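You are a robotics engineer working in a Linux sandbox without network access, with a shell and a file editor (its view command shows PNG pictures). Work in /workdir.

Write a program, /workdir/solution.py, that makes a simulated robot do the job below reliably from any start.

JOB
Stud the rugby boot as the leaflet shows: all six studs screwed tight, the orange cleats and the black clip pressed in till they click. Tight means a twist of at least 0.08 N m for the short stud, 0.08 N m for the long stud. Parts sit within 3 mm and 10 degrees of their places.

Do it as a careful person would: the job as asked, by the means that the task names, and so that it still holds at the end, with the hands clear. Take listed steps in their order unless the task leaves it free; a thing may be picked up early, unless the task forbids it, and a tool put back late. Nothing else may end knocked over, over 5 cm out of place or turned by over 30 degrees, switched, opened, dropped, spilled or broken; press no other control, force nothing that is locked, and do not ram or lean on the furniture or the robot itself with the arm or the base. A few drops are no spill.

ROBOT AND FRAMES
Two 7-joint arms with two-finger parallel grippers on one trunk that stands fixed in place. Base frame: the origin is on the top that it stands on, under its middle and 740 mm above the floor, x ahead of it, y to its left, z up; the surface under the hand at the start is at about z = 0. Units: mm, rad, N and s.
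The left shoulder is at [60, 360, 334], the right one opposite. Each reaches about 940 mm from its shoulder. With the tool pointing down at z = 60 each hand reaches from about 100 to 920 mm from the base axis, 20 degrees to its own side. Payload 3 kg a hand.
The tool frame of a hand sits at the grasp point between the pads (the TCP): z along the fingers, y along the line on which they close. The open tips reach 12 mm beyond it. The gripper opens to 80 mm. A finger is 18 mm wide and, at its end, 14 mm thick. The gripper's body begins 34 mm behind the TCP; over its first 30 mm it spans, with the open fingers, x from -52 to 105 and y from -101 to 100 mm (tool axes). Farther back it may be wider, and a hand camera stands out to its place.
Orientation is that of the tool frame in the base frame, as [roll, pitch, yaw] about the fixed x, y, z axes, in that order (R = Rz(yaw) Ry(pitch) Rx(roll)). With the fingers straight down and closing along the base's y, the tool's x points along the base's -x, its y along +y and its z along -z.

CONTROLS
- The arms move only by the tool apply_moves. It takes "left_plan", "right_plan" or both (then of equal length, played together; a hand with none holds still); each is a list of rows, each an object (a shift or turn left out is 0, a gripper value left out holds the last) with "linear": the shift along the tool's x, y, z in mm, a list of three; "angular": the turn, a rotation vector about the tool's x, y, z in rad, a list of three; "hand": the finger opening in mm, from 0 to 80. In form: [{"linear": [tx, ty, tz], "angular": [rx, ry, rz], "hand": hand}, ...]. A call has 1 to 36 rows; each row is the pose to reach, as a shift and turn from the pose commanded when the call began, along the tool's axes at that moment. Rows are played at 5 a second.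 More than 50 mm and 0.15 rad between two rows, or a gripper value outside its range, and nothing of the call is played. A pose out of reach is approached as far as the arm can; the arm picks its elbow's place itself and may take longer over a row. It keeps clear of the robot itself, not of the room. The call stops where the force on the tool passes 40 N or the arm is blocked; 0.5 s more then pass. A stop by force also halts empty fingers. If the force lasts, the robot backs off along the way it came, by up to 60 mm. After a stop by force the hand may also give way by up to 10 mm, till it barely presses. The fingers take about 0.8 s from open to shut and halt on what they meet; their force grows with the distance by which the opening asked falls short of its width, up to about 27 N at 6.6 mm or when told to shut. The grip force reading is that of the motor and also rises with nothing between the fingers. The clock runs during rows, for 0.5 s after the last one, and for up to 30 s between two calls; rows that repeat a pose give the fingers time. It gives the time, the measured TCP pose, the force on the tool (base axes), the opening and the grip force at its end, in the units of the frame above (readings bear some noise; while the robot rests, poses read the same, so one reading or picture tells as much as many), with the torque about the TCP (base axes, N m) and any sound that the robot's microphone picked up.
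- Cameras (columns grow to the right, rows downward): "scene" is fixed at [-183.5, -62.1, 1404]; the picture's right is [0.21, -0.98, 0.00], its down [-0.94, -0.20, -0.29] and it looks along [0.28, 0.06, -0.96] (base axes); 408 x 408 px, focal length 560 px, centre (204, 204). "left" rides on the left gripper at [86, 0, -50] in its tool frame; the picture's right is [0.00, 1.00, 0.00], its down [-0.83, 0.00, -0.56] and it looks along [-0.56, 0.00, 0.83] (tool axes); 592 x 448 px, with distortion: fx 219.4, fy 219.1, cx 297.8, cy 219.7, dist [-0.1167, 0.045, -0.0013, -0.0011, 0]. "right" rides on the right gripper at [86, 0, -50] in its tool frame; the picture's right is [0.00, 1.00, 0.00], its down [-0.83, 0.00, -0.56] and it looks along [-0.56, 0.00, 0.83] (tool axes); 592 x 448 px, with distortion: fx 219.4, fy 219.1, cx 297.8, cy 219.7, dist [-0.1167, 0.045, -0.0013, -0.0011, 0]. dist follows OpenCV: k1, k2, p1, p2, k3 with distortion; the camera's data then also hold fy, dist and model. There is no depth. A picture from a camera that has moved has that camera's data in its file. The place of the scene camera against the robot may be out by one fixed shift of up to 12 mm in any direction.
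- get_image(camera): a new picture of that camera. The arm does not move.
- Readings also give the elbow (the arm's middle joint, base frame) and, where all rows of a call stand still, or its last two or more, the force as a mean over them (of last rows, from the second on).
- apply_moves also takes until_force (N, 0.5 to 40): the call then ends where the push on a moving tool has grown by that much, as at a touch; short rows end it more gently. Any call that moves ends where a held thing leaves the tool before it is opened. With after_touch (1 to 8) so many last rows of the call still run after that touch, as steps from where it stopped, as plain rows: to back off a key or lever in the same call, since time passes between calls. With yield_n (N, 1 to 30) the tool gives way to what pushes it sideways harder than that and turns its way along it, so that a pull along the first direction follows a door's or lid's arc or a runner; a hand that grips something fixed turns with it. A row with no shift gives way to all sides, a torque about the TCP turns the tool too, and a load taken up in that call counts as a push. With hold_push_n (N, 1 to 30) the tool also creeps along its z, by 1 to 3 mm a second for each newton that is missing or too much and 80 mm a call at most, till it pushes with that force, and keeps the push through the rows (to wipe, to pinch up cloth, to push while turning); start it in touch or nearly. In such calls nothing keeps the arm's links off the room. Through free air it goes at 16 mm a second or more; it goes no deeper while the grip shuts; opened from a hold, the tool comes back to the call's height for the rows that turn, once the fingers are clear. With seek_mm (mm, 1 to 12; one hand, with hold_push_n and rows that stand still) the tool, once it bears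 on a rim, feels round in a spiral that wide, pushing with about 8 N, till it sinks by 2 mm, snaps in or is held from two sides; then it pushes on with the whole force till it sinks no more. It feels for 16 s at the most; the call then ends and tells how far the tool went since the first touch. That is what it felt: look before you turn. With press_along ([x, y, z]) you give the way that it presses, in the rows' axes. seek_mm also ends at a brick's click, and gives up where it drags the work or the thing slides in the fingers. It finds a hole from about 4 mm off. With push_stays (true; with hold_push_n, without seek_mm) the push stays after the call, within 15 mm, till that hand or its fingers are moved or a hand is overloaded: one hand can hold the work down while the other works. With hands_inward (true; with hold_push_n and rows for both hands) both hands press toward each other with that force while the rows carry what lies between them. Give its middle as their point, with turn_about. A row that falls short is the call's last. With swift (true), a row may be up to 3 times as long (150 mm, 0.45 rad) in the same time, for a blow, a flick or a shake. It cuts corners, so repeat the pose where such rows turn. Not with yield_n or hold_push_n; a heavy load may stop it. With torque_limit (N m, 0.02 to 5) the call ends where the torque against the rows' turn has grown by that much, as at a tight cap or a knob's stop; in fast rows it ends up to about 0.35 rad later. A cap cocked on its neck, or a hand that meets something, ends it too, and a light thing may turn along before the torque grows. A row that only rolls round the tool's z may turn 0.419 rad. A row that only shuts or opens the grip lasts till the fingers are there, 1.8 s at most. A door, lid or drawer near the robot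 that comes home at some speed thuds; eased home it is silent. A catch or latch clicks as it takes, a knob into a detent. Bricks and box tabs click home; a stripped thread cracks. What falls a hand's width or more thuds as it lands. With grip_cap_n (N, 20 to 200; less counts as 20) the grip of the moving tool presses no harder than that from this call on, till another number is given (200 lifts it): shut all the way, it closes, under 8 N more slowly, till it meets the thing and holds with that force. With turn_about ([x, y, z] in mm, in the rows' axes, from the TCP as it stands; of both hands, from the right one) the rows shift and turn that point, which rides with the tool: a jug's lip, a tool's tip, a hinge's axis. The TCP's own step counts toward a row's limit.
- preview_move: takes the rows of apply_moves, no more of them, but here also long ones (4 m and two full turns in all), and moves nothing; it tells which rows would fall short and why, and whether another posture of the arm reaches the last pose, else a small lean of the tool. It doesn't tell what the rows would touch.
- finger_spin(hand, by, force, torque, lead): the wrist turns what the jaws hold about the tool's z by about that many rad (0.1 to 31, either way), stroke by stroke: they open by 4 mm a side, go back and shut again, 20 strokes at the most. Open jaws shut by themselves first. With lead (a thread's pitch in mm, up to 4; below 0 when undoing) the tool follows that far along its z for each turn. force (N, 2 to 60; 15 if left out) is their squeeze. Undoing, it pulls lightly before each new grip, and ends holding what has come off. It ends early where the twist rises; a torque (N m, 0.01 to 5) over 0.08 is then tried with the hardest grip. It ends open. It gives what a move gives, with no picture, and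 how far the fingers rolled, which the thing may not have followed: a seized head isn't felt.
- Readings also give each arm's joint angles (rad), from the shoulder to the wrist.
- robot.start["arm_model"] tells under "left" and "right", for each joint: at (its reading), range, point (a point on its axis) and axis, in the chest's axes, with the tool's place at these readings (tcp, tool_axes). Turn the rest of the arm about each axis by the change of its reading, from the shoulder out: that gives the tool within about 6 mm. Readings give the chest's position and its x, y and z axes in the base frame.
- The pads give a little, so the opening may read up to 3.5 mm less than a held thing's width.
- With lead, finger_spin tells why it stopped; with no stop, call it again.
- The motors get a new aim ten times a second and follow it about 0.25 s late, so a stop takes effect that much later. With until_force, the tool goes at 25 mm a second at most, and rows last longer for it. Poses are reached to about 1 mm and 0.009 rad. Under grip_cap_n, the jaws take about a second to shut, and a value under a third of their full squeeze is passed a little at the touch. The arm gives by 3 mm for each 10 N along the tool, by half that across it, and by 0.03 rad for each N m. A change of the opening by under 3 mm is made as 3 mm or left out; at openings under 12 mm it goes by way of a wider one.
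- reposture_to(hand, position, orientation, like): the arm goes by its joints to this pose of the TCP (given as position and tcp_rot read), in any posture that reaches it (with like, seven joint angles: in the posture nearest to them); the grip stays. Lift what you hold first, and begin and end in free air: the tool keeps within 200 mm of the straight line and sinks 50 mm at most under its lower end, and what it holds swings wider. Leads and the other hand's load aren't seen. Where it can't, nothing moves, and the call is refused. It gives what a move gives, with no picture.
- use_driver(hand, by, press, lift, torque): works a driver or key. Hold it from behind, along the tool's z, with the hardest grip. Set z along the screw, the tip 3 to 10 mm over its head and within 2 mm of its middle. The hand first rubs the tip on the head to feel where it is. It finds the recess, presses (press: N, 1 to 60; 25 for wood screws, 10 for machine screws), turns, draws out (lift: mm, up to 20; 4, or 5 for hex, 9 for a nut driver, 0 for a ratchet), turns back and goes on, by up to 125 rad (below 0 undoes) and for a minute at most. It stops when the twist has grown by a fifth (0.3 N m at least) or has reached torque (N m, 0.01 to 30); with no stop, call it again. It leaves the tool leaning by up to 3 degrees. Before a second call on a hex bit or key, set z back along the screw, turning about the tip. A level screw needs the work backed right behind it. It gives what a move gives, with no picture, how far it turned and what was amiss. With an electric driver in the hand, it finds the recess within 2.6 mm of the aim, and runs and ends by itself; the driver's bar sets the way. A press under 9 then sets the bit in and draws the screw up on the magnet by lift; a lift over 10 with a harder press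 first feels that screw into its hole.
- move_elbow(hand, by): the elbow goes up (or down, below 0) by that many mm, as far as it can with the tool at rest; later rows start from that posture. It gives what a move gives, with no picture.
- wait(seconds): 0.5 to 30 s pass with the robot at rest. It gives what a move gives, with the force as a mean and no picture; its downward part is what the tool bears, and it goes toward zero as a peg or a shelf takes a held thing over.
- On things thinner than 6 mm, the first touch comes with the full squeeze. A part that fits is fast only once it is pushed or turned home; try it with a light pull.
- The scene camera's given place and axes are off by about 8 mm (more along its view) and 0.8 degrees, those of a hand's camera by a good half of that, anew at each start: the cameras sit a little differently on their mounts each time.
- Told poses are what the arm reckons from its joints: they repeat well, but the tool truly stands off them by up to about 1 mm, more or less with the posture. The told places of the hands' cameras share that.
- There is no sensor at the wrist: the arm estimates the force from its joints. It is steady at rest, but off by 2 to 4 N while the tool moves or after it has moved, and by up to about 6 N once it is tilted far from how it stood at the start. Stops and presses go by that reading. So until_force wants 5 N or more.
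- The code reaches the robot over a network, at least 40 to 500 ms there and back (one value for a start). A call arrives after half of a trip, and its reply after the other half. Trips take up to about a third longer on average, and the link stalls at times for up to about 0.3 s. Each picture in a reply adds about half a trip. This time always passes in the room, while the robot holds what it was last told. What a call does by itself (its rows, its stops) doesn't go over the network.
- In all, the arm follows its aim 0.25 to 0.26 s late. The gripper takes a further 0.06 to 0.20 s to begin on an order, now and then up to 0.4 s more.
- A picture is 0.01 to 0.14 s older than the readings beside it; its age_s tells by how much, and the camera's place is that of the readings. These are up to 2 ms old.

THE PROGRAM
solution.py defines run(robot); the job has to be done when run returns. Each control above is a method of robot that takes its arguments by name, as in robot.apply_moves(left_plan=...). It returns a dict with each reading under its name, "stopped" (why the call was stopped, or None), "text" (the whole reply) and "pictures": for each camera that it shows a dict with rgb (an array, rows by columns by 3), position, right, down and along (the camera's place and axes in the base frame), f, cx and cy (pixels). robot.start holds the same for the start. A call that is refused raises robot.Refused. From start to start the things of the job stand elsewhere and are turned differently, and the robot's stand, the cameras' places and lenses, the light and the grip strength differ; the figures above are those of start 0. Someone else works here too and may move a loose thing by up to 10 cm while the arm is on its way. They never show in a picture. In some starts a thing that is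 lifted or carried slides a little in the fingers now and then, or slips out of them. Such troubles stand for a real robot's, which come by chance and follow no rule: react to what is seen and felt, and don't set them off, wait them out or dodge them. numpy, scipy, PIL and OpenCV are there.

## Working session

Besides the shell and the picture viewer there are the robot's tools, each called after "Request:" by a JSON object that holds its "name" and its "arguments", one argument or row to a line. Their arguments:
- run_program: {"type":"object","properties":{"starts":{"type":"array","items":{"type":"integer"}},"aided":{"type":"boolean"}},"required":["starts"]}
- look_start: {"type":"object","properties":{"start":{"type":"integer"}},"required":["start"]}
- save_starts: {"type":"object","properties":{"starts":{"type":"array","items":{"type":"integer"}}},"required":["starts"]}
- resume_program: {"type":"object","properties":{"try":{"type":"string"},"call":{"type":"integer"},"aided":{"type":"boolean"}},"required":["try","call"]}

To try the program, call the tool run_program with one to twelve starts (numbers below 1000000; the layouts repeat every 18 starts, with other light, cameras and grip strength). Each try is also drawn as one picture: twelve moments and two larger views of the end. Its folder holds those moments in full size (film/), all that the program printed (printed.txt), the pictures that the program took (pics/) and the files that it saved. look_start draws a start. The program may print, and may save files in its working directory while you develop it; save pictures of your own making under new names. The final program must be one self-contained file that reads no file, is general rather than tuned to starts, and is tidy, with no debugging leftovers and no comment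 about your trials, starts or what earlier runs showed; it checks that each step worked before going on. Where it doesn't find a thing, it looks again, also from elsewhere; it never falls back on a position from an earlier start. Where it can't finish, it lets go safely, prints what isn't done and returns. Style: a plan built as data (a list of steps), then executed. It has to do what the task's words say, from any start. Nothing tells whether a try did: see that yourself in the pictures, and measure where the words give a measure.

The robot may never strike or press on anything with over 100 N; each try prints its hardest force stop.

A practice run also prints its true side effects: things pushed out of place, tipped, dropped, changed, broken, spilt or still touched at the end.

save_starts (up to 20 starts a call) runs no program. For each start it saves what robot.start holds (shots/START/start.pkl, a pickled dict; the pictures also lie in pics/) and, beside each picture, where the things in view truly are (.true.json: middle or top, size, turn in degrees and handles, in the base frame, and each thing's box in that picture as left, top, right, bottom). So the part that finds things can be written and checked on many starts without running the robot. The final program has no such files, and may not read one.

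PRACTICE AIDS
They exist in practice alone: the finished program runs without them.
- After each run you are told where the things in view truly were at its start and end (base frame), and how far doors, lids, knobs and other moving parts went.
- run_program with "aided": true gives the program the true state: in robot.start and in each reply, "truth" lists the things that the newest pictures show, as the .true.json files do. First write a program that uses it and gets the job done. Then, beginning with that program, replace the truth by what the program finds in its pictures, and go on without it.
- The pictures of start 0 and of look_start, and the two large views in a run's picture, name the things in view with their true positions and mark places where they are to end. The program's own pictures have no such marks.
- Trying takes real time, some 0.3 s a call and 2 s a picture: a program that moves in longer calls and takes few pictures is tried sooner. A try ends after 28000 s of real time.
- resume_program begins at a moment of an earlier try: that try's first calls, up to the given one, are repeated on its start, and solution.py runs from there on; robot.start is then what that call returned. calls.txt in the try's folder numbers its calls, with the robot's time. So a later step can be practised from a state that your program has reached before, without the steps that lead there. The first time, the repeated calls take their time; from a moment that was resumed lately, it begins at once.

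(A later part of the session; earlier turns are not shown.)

View /workdir/m0.png

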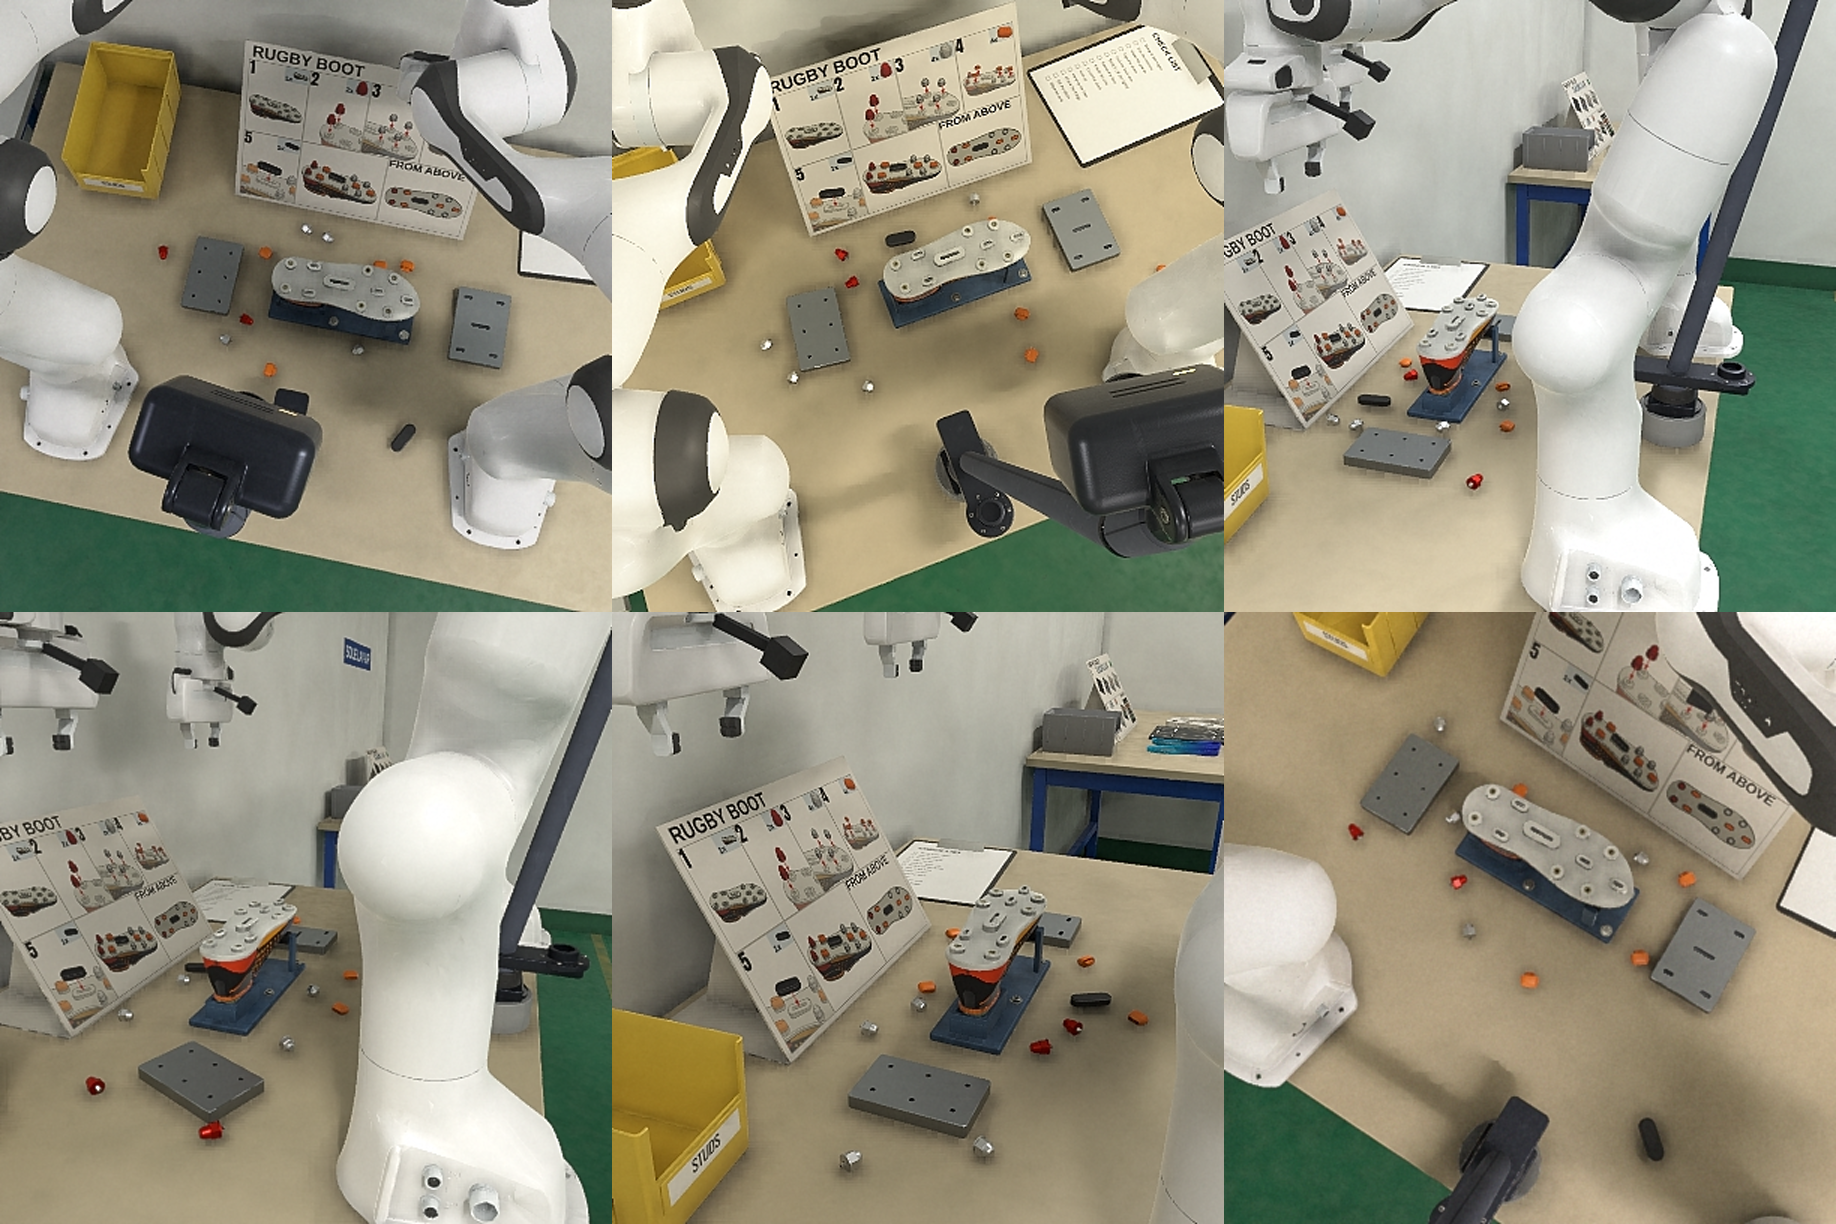

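View /workdir/m1.png

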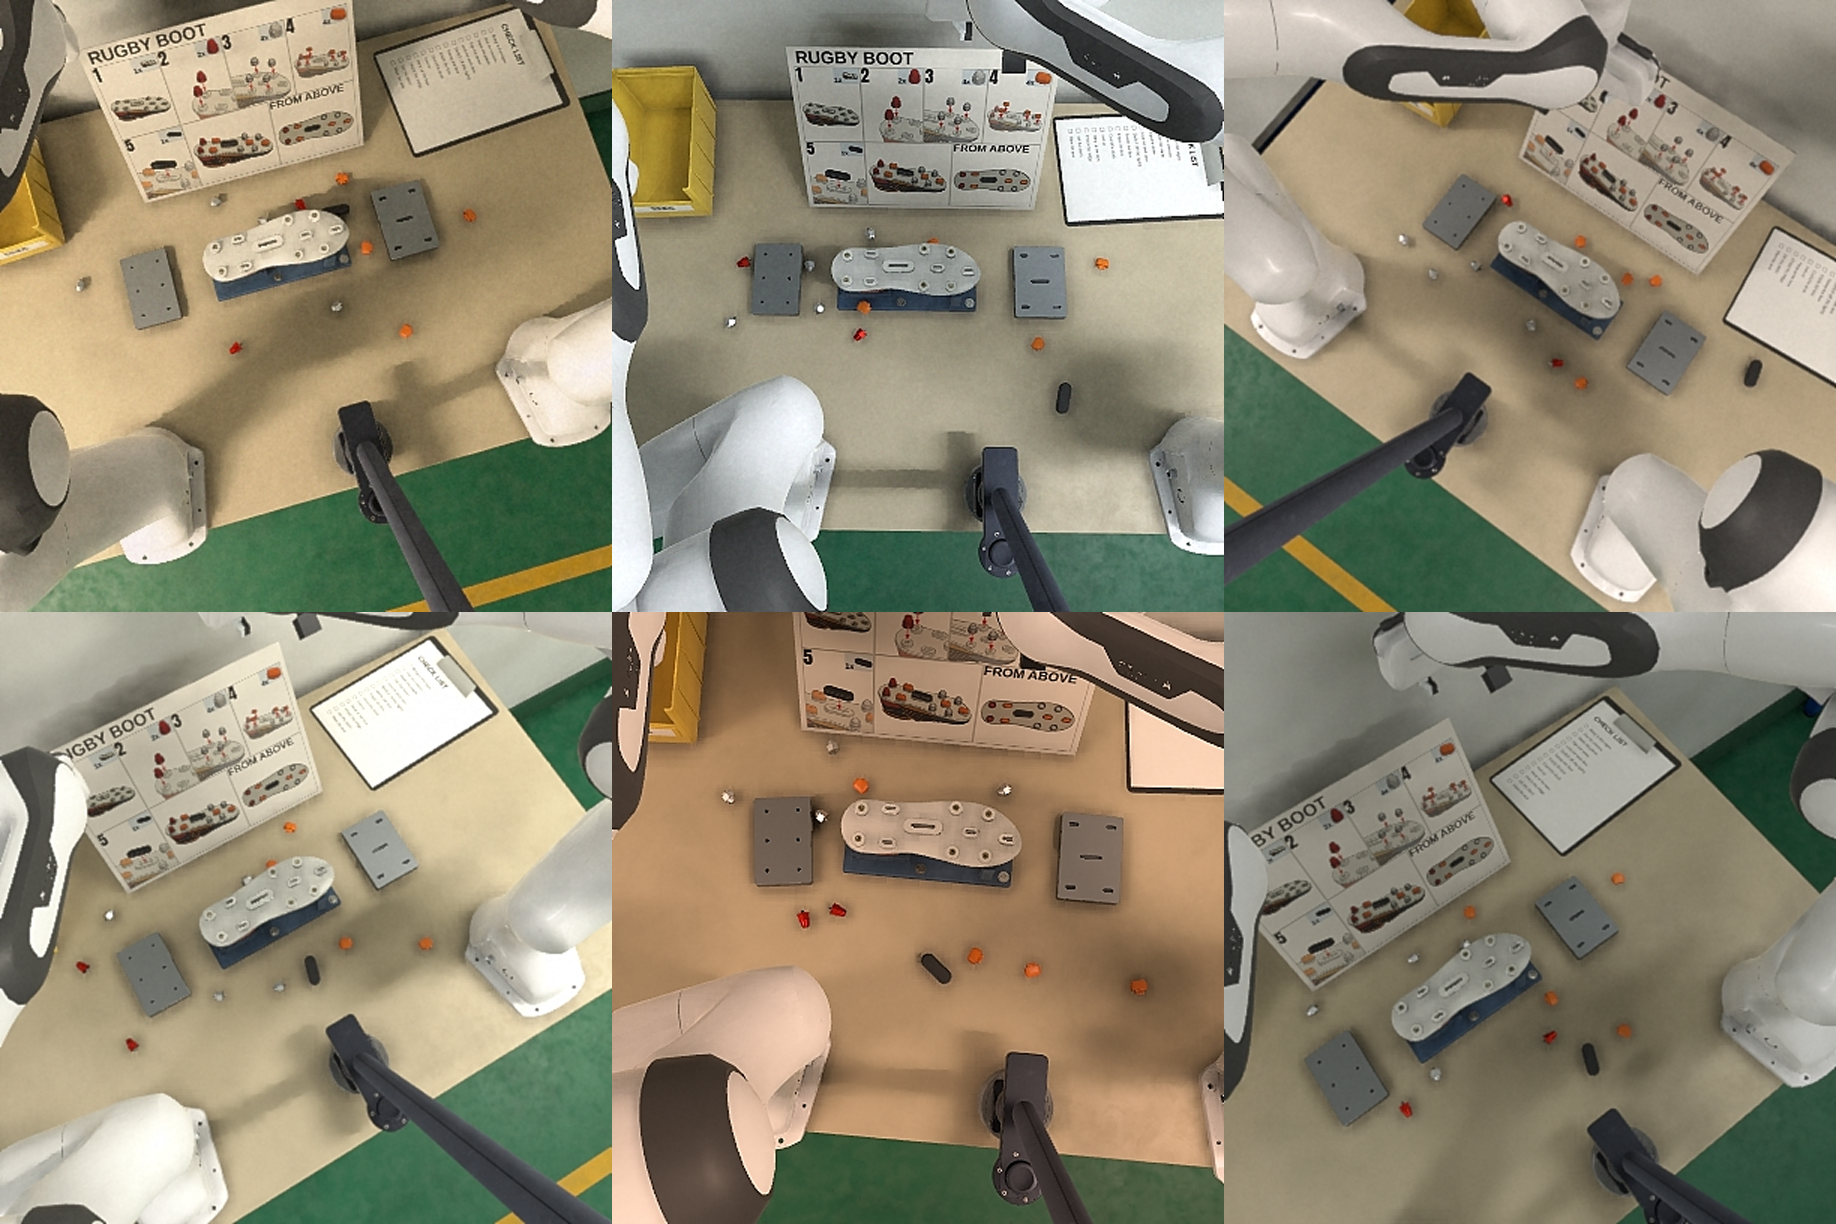

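View /workdir/m2.png

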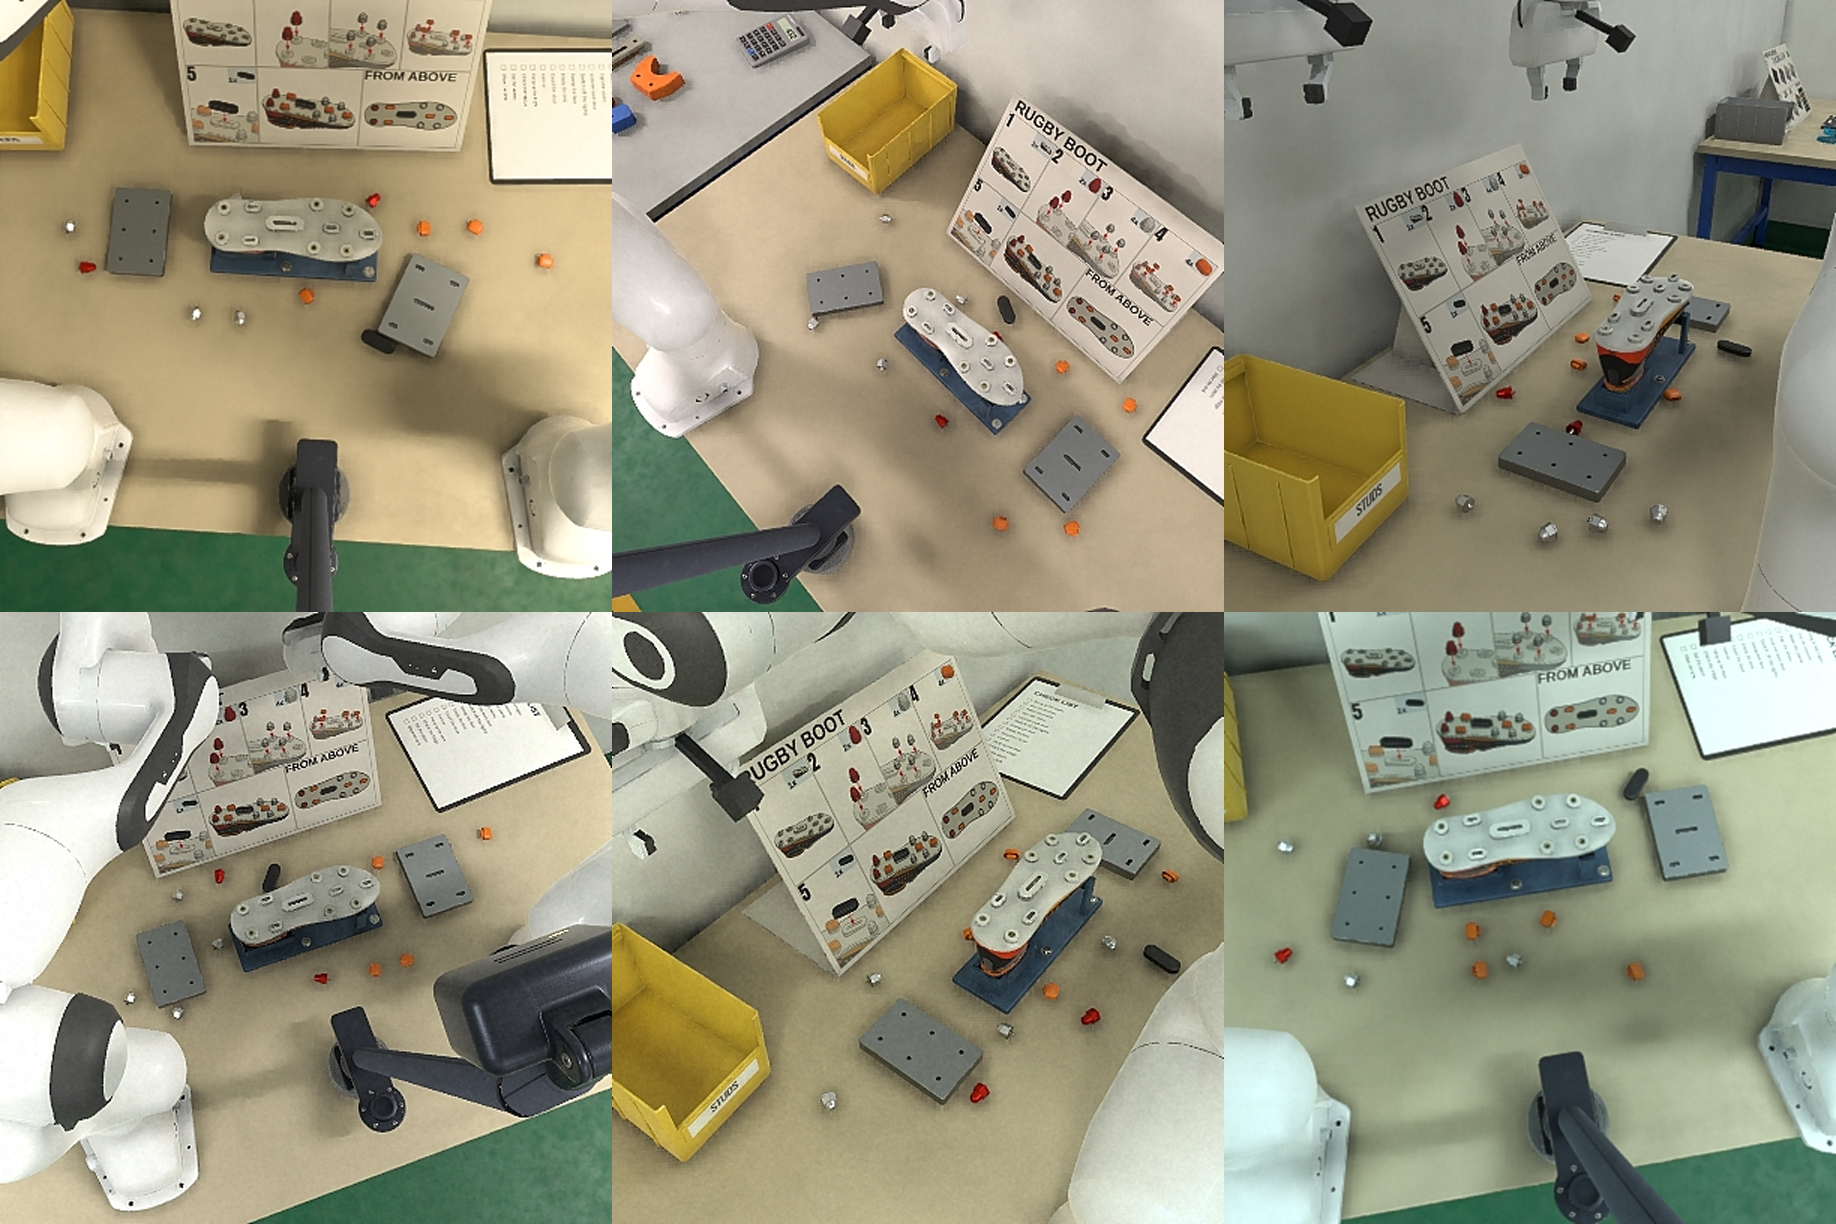

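```bash
mkdir -p /workdir/dev && cd /workdir && cat > dev/base.py <<'EOF'
import numpy as np, time, pickle, json
import cv2
from scipy.spatial.transform import Rotation as Rot

def rpy(v): return Rot.from_euler('xyz', v).as_matrix()
def rotv(v): return Rot.from_rotvec(v).as_matrix()
DOWN = np.diag([-1.0, 1.0, -1.0])
def Rz(a): return rotv([0,0,a])
def tool(yaw, tilt=0.0, roll=0.0):
    return Rz(yaw) @ DOWN @ rotv([0, tilt, 0]) @ rotv([roll,0,0])

class R2:
    def __init__(s, robot):
        s.r = robot; s.last = robot.start; s.n=0
    def pose(s, h):
        return np.array(s.last[h+'_position'], float), rpy(s.last[h+'_tcp_rot'])
    def call(s, name, **k):
        t=time.time()
        s.last = getattr(s.r, name)(**k)
        s.n+=1
        return s.last
    def go(s, h, p, R=None, hand=None, step=45, astep=0.14, hold=0, **k):
        p0, R0 = s.pose(h)
        if R is None: R = R0
        d = R0.T @ (np.array(p, float) - p0)
        w = Rot.from_matrix(R0.T @ R).as_rotvec()
        n = max(1, int(np.ceil(max(np.linalg.norm(d)/step, np.linalg.norm(w)/astep))))
        if n + hold > 36:
            s.go(h, p0 + R0 @ d/2, R0 @ rotv(w/2), hand, step, astep, **k)
            return s.go(h, p, R, hand, step, astep, hold, **k)
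        rows = []
        for i in range(1, n+1+hold):
            u = min(1, i/n)
            row = dict(linear=(d*u).tolist(), angular=(w*u).tolist())
            if hand is not None: row['hand'] = hand
            rows.append(row)
        r = s.call('apply_moves', **{h+'_plan': rows}, **k)
        p1, R1 = s.pose(h)
        print(s.n, 'go', h, np.round(p,1), 'err', np.round(p1-p,1), round(float(np.linalg.norm(Rot.from_matrix(R1.T@R).as_rotvec())),3), 'F', r[h+'_contact_force'], 'gap', r[h+'_finger_gap'], r[h+'_finger_force'], 'stop', r['stopped'], 't', r['time'], 'pics', list(r.get('pictures',{}).keys()))
        return r
    def look(s, h):
        r = s.r.get_image(camera=h); s.n+=1
        return r
EOF
cat dev/base.py > solution.py; cat >> solution.py <<'EOF'

def run(robot):
    b = R2(robot)
    print(json.dumps(robot.start.get('truth')))
    t=time.time()
    r = b.go('right', [380,-50,330], tool(0, 0), hold=1)
    print(r['text']); print(r.keys(), time.time()-t)
    r = b.look('right'); print(r['text']); print(r.keys()); print(json.dumps(r.get('truth')))
    b.go('right', [400,-130,260], tool(0, -0.3), hold=1); b.look('right')
    b.go('right', [400,-30,260], tool(0, -0.3), hold=1); b.look('right')
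    b.go('right', [400,-130,260], tool(0, 0.3), hold=1); b.look('right')
    b.go('right', [300,-50,230], tool(0, 0), hold=1); b.look('right')
    b.go('right', [280,-50,170], tool(0, 0), hold=1); b.look('right')
    b.go('right', [280,-120,160], tool(0, 0), hold=1); b.look('right')
    b.go('right', [280,20,160], tool(0, 0), hold=1); b.look('right')
    b.go('right', [280,-290,200], tool(0, 0), hold=1); b.look('right')
    b.go('right', [280,-290,50], tool(0, 0), hold=1); b.look('right')
    b.go('right', [280,-290,250], tool(0, 0), hold=1)
    b.go('left', [350,281,350], tool(0, 0), hold=1); b.look('left')
    b.go('left', [292,281,100], tool(0, 0), hold=1); b.look('left')
    b.go('left', [292,281,30], tool(0, 0), hold=1); b.look('left')
    b.go('left', [280,185,60], tool(0, 0), hold=1); b.look('left')
    b.go('left', [190,136,60], tool(0, 0), hold=1); b.look('left')
EOF
```

```text
(no output)
```

Request:
{"name": "run_program", "arguments": {
  "starts": [0],
  "aided": true
}}

```text
start 0: the program ran to its end; ended at 25 s after 31 calls; force stops 0; side effects: none; picture: runs/002_start0/film.png
truly, at the start (base frame, mm): long stud middle [292.0, 281.0, 8.0], turned -76.0 degrees; long stud middle [199.0, 110.0, 8.0], turned -16.0 degrees; short stud middle [185.0, -90.0, 8.0], turned -137.0 degrees; short stud middle [157.0, 136.0, 8.0], turned 166.0 degrees; short stud middle [387.0, 39.0, 8.0], turned -41.0 degrees; short stud middle [378.0, 0.0, 8.0], turned -38.0 degrees; grip cleat middle [120.0, 50.0, 6.0], turned 172.0 degrees; grip cleat middle [352.0, -148.0, 6.0], turned 80.0 degrees; grip cleat middle [328.0, 102.0, 6.0], turned -109.0 degrees; grip cleat middle [343.0, -101.0, 6.0], turned 94.0 degrees; shank clip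 middle [50.0, -191.0, 8.0], turned 151.0 degrees; leaflet middle [521.0, -29.0, 133.0], turned -91.0 degrees; rugby boot middle [256.0, -50.0, 79.0], turned -90.0 degrees; parts bin middle [501.0, 395.0, 63.0], turned -87.0 degrees; cleat holder middle [266.0, -290.0, 8.0], turned -90.0 degrees
truly, at the end (base frame, mm): long stud middle [292.0, 281.0, 8.0], turned -76.0 degrees; long stud middle [199.0, 110.0, 8.0], turned -16.0 degrees; short stud middle [185.0, -90.0, 8.0], turned -137.0 degrees; short stud middle [157.0, 136.0, 8.0], turned 166.0 degrees; short stud middle [387.0, 39.0, 8.0], turned -41.0 degrees; short stud middle [378.0, 0.0, 8.0], turned -38.0 degrees; grip cleat middle [120.0, 50.0, 6.0], turned 172.0 degrees; grip cleat middle [352.0, -148.0, 6.0], turned 80.0 degrees; grip cleat middle [328.0, 102.0, 6.0], turned -109.0 degrees; grip cleat middle [343.0, -101.0, 6.0], turned 94.0 degrees; shank clip middle [50.0, -191.0, 8.0], turned 151.0 degrees; stud holder middle [266.0, 185.0, 8.0], turned -90.0 degrees; cleat holder middle [266.0, -290.0, 8.0], turned -90.0 degrees; parts bin middle [501.0, 395.0, 63.0], turned -87.0 degrees; rugby boot middle [256.0, -50.0, 79.0], turned -90.0 degrees; leaflet middle [521.0, -29.0, 133.0], turned -91.0 degrees
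", "centre": [50.0, -191.0, 8.0], "size": [54.0, 21.0, 15.0], "yaw": 151.0, "tilt": 0, "foot_top_z": [0.0, 15.0]}, {"name": "rugby boot", "centre": [256.0, -50.0, 79.0], "size": [245.0, 87.0, 95.0], "yaw": -90.0, "tilt": 0, "foot_top_z": [31.0, 127.0]}, {"name": "leaflet", "centre": [521.0, -29.0, 133.0], "size": [420.0, 193.0, 265.0], "yaw": -91.0, "tilt": 0, "foot_top_z": [0.0, 265.0]}, {"name": "parts bin", "centre": [501.0, 395.0, 63.0], "size": [150.0, 235.0, 125.0], "yaw": -87.0, "tilt": 0, "foot_top_z": [0.0, 125.0], "handles": [[387.0, 389.0, 65.0]]}, {"name": "stud holder", "centre": [266.0, 185.0, 8.0], "size": [84.0, 132.0, 16.0], "yaw": -90.0, "tilt": 0, "foot_top_z": [0.0, 16.0]}, {"name": "cleat holder", "centre": [266.0, -290.0, 8.0], "size": [92.0, 132.0, 16.0], "yaw": -90.0, "tilt": 0, "foot_top_z": [0.0, 16.0]}]
3 go right [ 400 -130  260] err [-0.6  0.5  0.5] 0.008 F [1.7, -0.2, 0.0] gap 80.0 0.0 stop None t 3.0 pics []
5 go right [400 -30 260] err [ 0.9  0.1 -0.8] 0.006 F [2.2, 0.0, 0.5] gap 80.0 0.1 stop None t 4.5 pics []
7 go right [ 400 -130  260] err [-0.1  0.1 -0.3] 0.007 F [0.2, 1.1, 0.9] gap 80.0 0.1 stop None t 6.4 pics []
9 go right [300 -50 230] err [ 0.5 -0.3 -0.1] 0.004 F [2.0, 1.9, -0.5] gap 80.0 0.1 stop None t 7.9 pics []
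11 go right [280 -50 170] err [-0.4  0.  -0.1] 0.002 F [1.9, -0.2, 1.2] gap 80.0 0.0 stop None t 9.2 pics []
13 go right [ 280 -120  160] err [-0.1  0.3  0. ] 0.002 F [2.1, 0.4, -0.5] gap 80.0 0.0 stop None t 10.5 pics []
15 go right [280  20 160] err [-0.4 -0.5 -0.5] 0.004 F [1.7, -0.5, -0.8] gap 80.0 0.0 stop None t 12.2 pics []
17 go right [ 280 -290  200] err [ 3.3 33.7 -5.4] 0.008 F [0.6, 2.6, 0.1] gap 80.0 0.0 stop None t 15.2 pics []
19 go right [ 280 -290   50] err [  3.8  33.5 141.4] 0.013 F [0.6, 0.8, 0.4] gap 80.0 0.1 stop None t 16.0 pics []
21 go right [ 280 -290  250] err [-0.3 -0.2  0.1] 0.002 F [1.5, 0.2, -0.3] gap 80.0 0.0 stop None t 17.3 pics []
22 go left [350 281 350] err [-0.3  0.   0.3] 0.001 F [1.4, 0.4, 0.2] gap 80.0 0.1 stop None t 19.4 pics []
24 go left [292 281 100] err [14.7  0.  62.9] 0.002 F [0.7, 1.3, 0.9] gap 80.0 0.0 stop None t 22.2 pics []
26 go left [292 281  30] err [ 14.6   0.  132.8] 0.001 F [0.6, 1.1, 1.1] gap 80.0 0.1 stop None t 23.0 pics []
28 go left [280 185  60] err [ 26.3  94.1 100.3] 0.001 F [0.5, 1.2, 0.9] gap 80.0 0.1 stop None t 23.9 pics []
30 go left [190 136  60] err [116.4 143.2 100.3] 0.001 F [0.4, 1.1, 0.7] gap 80.0 0.1 stop None t 24.8 pics []
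```

```bash
cd /workdir/runs/002_start0; ls . pics film; cut -c1-600 printed.txt | head -80; cat calls.txt | cut -c1-300
```

```text
.:
calls.txt
film
film.png
pics
printed.txt
solution.py

film:
00_0s.png
01_0s.png
02_6s.png
03_6s.png
04_12s.png
05_12s.png
06_17s.png
07_17s.png
08_23s.png
09_23s.png
10_25s.png
11_25s.png

pics:
000_left.json
000_left.png
000_right.json
000_right.png
000_scene.json
000_scene.png
002_right.json
002_right.png
004_right.json
004_right.png
006_right.json
006_right.png
009_right.json
009_right.png
011_right.json
011_right.png
013_right.json
013_right.png
015_right.json
015_right.png
018_right.json
018_right.png
020_right.json
020_right.png
022_right.json
022_right.png
026_left.json
026_left.png
028_left.json
028_left.png
031_left.json
031_left.png
033_left.json
033_left.png
035_left.json
035_left.png
[{"name": "long stud", "centre": [292.0, 281.0, 8.0], "size": [18.0, 16.0, 27.0], "yaw": -76.0, "tilt": 90, "foot_top_z": [0.0, 16.0]}, {"name": "long stud", "centre": [199.0, 110.0, 8.0], "size": [18.0, 16.0, 27.0], "yaw": -16.0, "tilt": 90, "foot_top_z": [0.0, 16.0]}, {"name": "short stud", "centre": [185.0, -90.0, 8.0], "size": [18.0, 16.0, 22.0], "yaw": -137.0, "tilt": 90, "foot_top_z": [0.0, 16.0]}, {"name": "short stud", "centre": [157.0, 136.0, 8.0], "size": [18.0, 16.0, 22.0], "yaw": 166.0, "tilt": 90, "foot_top_z": [0.0, 16.0]}, {"name": "short stud", "centre": [387.0, 39.0, 8.0], "si
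1 go right [380 -50 330] err [-0.2  0.1  0. ] 0.002 F [1.0, -1.0, -0.5] gap 80.0 0.1 stop None t 1.6 pics []
time: 1.6
left_position: [582.9, 328.3, 394.1]
left_tcp_rot: [3.141, 0.0, -3.141]
left_contact_force: [-0.2, 0.0, -0.1]
left_moment: [-0.11, -0.02, -0.03]
left_finger_gap: 80.0
left_finger_force: 0.0
left_joint angles: [0.021, -0.11, 0.037, 2.035, 0.005, 1.216, 0.058]
left_elbow: [107.1, 355.9, 656.9]
right_position: [379.8, -49.9, 330.0]
right_tcp_rot: [-3.141, 0.002, 3.142]
right_contact_force: [1.0, -1.0, -0.5]
right_moment: [0.18, 0.26, -0.09]
right_finger_gap: 80.0
right_finger_force: 0.1
right_joint angles: [0.595, -0.307, 0.166, 2.405, 0.058, 1.04, 0.726]
right_elbow: [37.0, -358.8, 659.9]
right joints allow a turn about the tool's z of: [1.396, -4.538]
chest position: [-0.1, 0.2, 334.0]
chest axes: [[1.0, 0.0, 0.0], [0.0, 1.0, 0.0], [0.0, 0.0, 1.0]]
dict_keys(['stopped', 'text', 'time', 'left_position', 'left_tcp_rot', 'left_contact_force', 'left_moment', 'left_finger_gap', 'left_finger_force', 'left_joint angles', 'left_elbow', 'right_position', 'right_tcp_rot', 'right_contact_force', 'right_moment', 'right_finger_gap', 'right_finger_force', 'right_joint angles', 'right_elbow', "right joints allow a turn about the tool's z of", 'chest position', 'chest axes', 'truth', 'pictures']) 1.119744062423706
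taken
dict_keys(['stopped', 'text', 'taken', 'truth', 'pictures'])
[{"name": "long stud", "centre": [292.0, 281.0, 8.0], "size": [18.0, 16.0, 27.0], "yaw": -76.0, "tilt": 90, "foot_top_z": [0.0, 16.0]}, {"name": "long stud", "centre": [199.0, 110.0, 8.0], "size": [18.0, 16.0, 27.0], "yaw": -16.0, "tilt": 90, "foot_top_z": [0.0, 16.0]}, {"name": "short stud", "centre": [185.0, -90.0, 8.0], "size": [18.0, 16.0, 22.0], "yaw": -137.0, "tilt": 90, "foot_top_z": [0.0, 16.0]}, {"name": "short stud", "centre": [157.0, 136.0, 8.0], "size": [18.0, 16.0, 22.0], "yaw": 166.0, "tilt": 90, "foot_top_z": [0.0, 16.0]}, {"name": "short stud", "centre": [387.0, 39.0, 8.0], "si
3 go right [ 400 -130  260] err [-0.6  0.5  0.5] 0.008 F [1.7, -0.2, 0.0] gap 80.0 0.0 stop None t 3.0 pics []
5 go right [400 -30 260] err [ 0.9  0.1 -0.8] 0.006 F [2.2, 0.0, 0.5] gap 80.0 0.1 stop None t 4.5 pics []
7 go right [ 400 -130  260] err [-0.1  0.1 -0.3] 0.007 F [0.2, 1.1, 0.9] gap 80.0 0.1 stop None t 6.4 pics []
9 go right [300 -50 230] err [ 0.5 -0.3 -0.1] 0.004 F [2.0, 1.9, -0.5] gap 80.0 0.1 stop None t 7.9 pics []
11 go right [280 -50 170] err [-0.4  0.  -0.1] 0.002 F [1.9, -0.2, 1.2] gap 80.0 0.0 stop None t 9.2 pics []
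13 go right [ 280 -120  160] err [-0.1  0.3  0. ] 0.002 F [2.1, 0.4, -0.5] gap 80.0 0.0 stop None t 10.5 pics []
15 go right [280  20 160] err [-0.4 -0.5 -0.5] 0.004 F [1.7, -0.5, -0.8] gap 80.0 0.0 stop None t 12.2 pics []
17 go right [ 280 -290  200] err [ 3.3 33.7 -5.4] 0.008 F [0.6, 2.6, 0.1] gap 80.0 0.0 stop None t 15.2 pics []
19 go right [ 280 -290   50] err [  3.8  33.5 141.4] 0.013 F [0.6, 0.8, 0.4] gap 80.0 0.1 stop None t 16.0 pics []
21 go right [ 280 -290  250] err [-0.3 -0.2  0.1] 0.002 F [1.5, 0.2, -0.3] gap 80.0 0.0 stop None t 17.3 pics []
22 go left [350 281 350] err [-0.3  0.   0.3] 0.001 F [1.4, 0.4, 0.2] gap 80.0 0.1 stop None t 19.4 pics []
24 go left [292 281 100] err [14.7  0.  62.9] 0.002 F [0.7, 1.3, 0.9] gap 80.0 0.0 stop None t 22.2 pics []
26 go left [292 281  30] err [ 14.6   0.  132.8] 0.001 F [0.6, 1.1, 1.1] gap 80.0 0.1 stop None t 23.0 pics []
28 go left [280 185  60] err [ 26.3  94.1 100.3] 0.001 F [0.5, 1.2, 0.9] gap 80.0 0.1 stop None t 23.9 pics []
30 go left [190 136  60] err [116.4 143.2 100.3] 0.001 F [0.4, 1.1, 0.7] gap 80.0 0.1 stop None t 24.8 pics []
1 1.6 s apply_moves
2 1.6 s get_image
3 3.0 s apply_moves
4 3.1 s get_image
5 4.5 s apply_moves
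6 4.6 s get_image
7 6.4 s apply_moves
8 6.5 s get_image
9 7.9 s apply_moves
10 8.0 s get_image
11 9.2 s apply_moves
12 9.3 s get_image
13 10.5 s apply_moves
14 10.6 s get_image
15 12.2 s apply_moves
16 12.3 s get_image
17 15.2 s apply_moves
18 15.2 s get_image
19 16.0 s apply_moves
20 16.1 s get_image
21 17.3 s apply_moves
22 19.4 s apply_moves
23 19.5 s get_image
24 22.2 s apply_moves
25 22.2 s get_image
26 23.0 s apply_moves
27 23.1 s get_image
28 23.9 s apply_moves
29 24.0 s get_image
30 24.8 s apply_moves
31 24.9 s get_image
```

View /workdir/runs/002_start0/film.png

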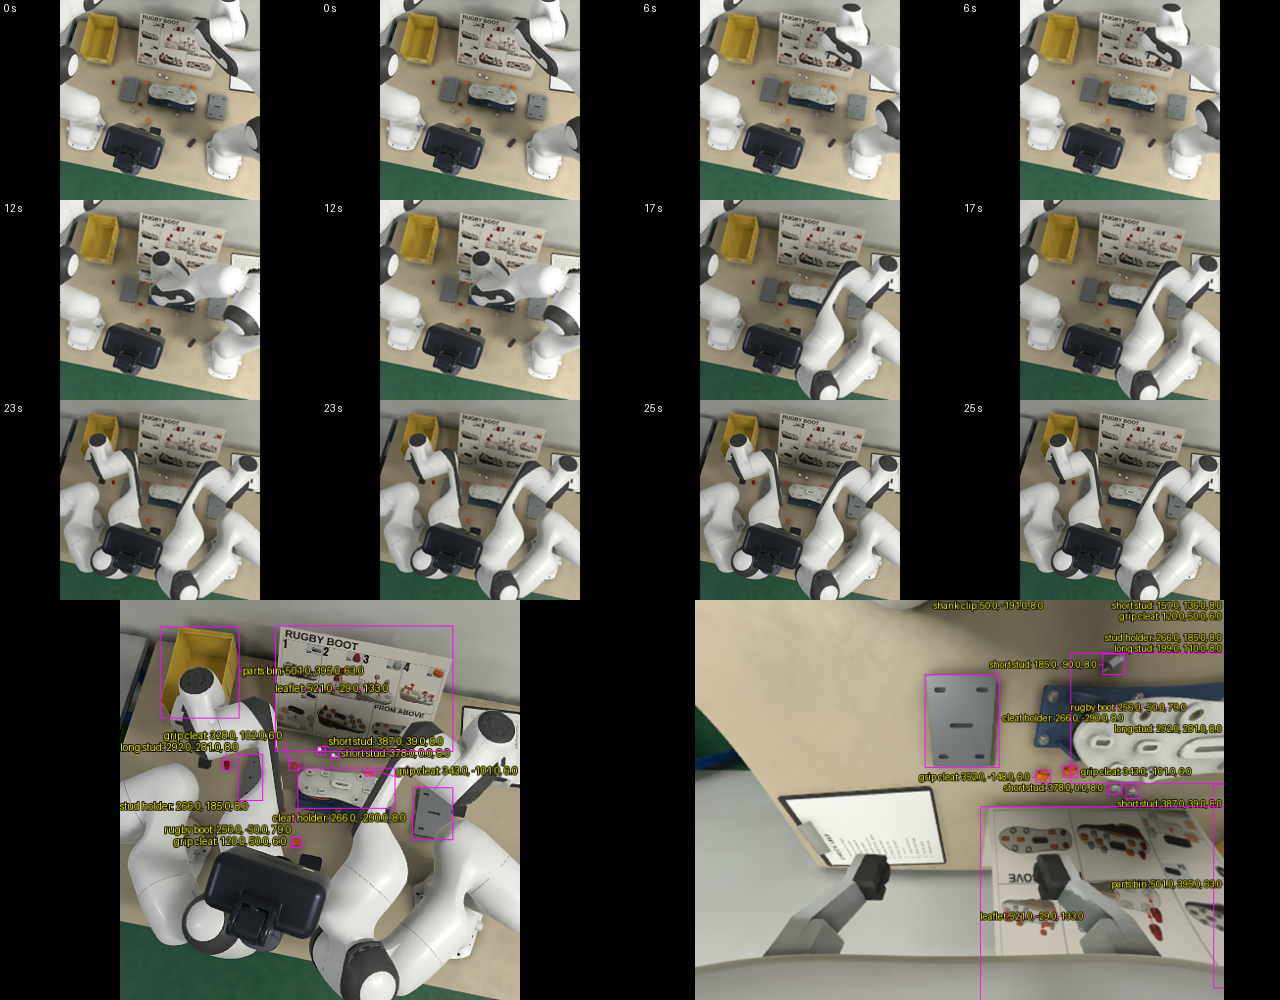

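```bash
cd /workdir/runs/002_start0/pics; python3 -c "
import cv2,numpy as np
def L(n): return cv2.imread(n+'.png')
a=[cv2.rotate(L(n),cv2.ROTATE_180) for n in ['002_right','004_right','006_right','009_right','011_right','013_right']]
cv2.imwrite('/workdir/v.png',np.vstack([np.hstack(a[:3]),np.hstack(a[3:])]))
"
```

```text
(no output)
```

View /workdir/v.png

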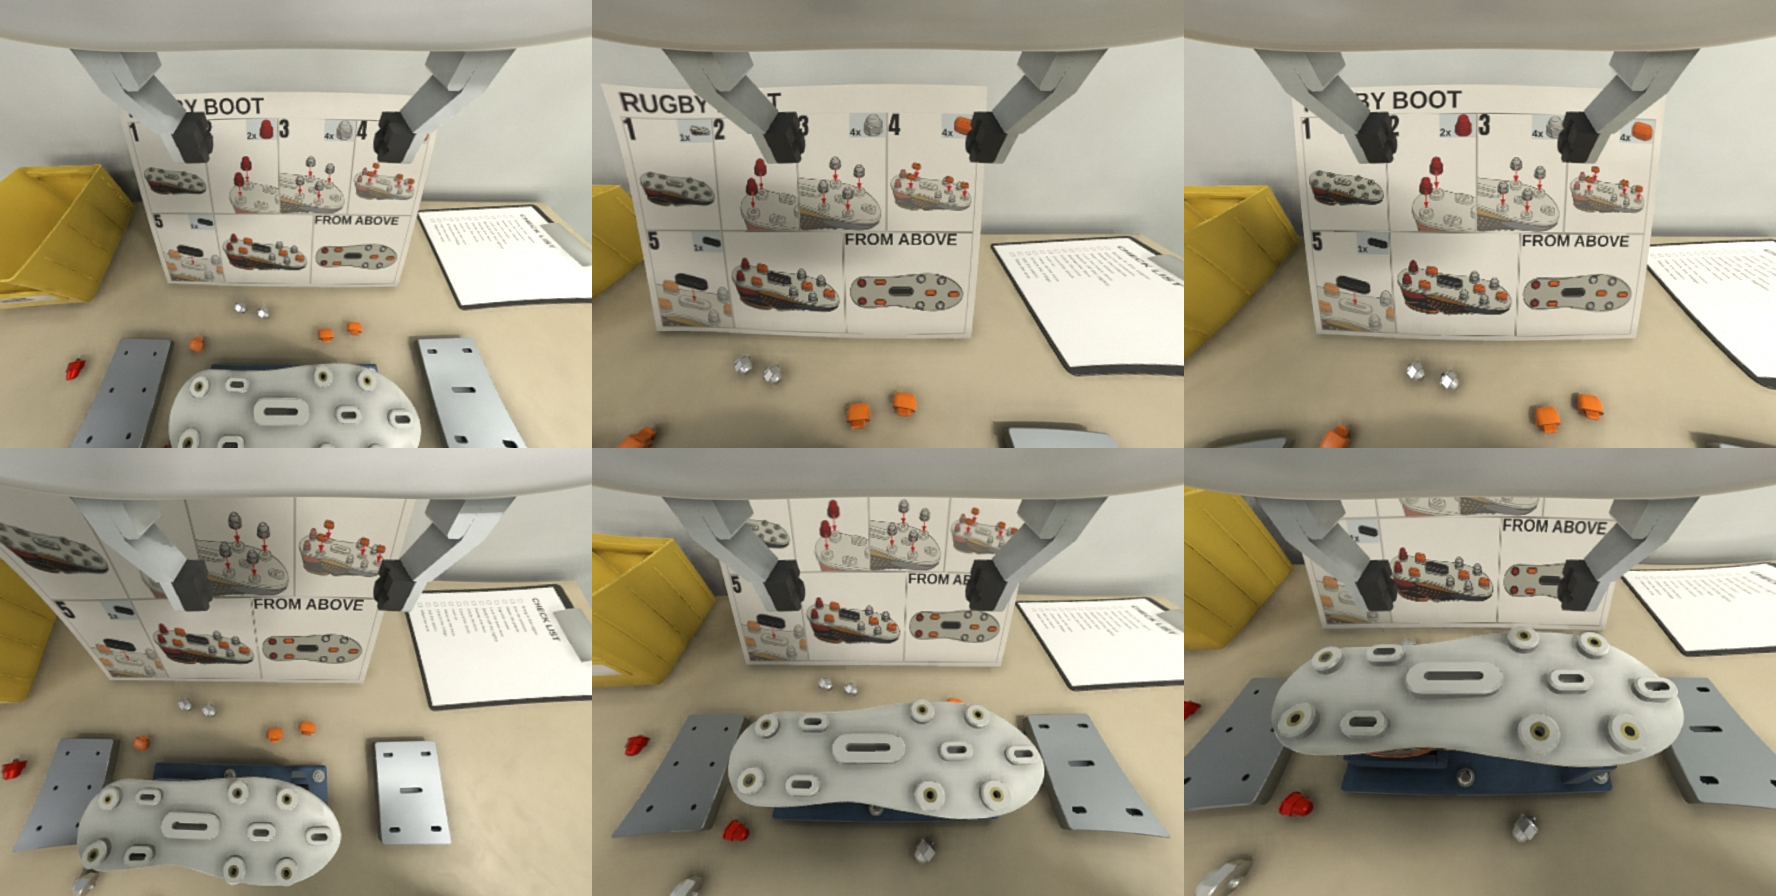

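```bash
cd /workdir/runs/002_start0/pics; python3 -c "
import cv2,numpy as np
def L(n): return cv2.rotate(cv2.imread(n+'.png'),cv2.ROTATE_180)
a=cv2.resize(L('006_right')[100:448,100:490],None,fx=3,fy=3,interpolation=cv2.INTER_CUBIC)
cv2.imwrite('/workdir/v.png',a)
a=cv2.resize(L('013_right')[160:448,60:520],None,fx=3,fy=3,interpolation=cv2.INTER_CUBIC)
cv2.imwrite('/workdir/v2.png',a)
"
```

```text
(no output)
```

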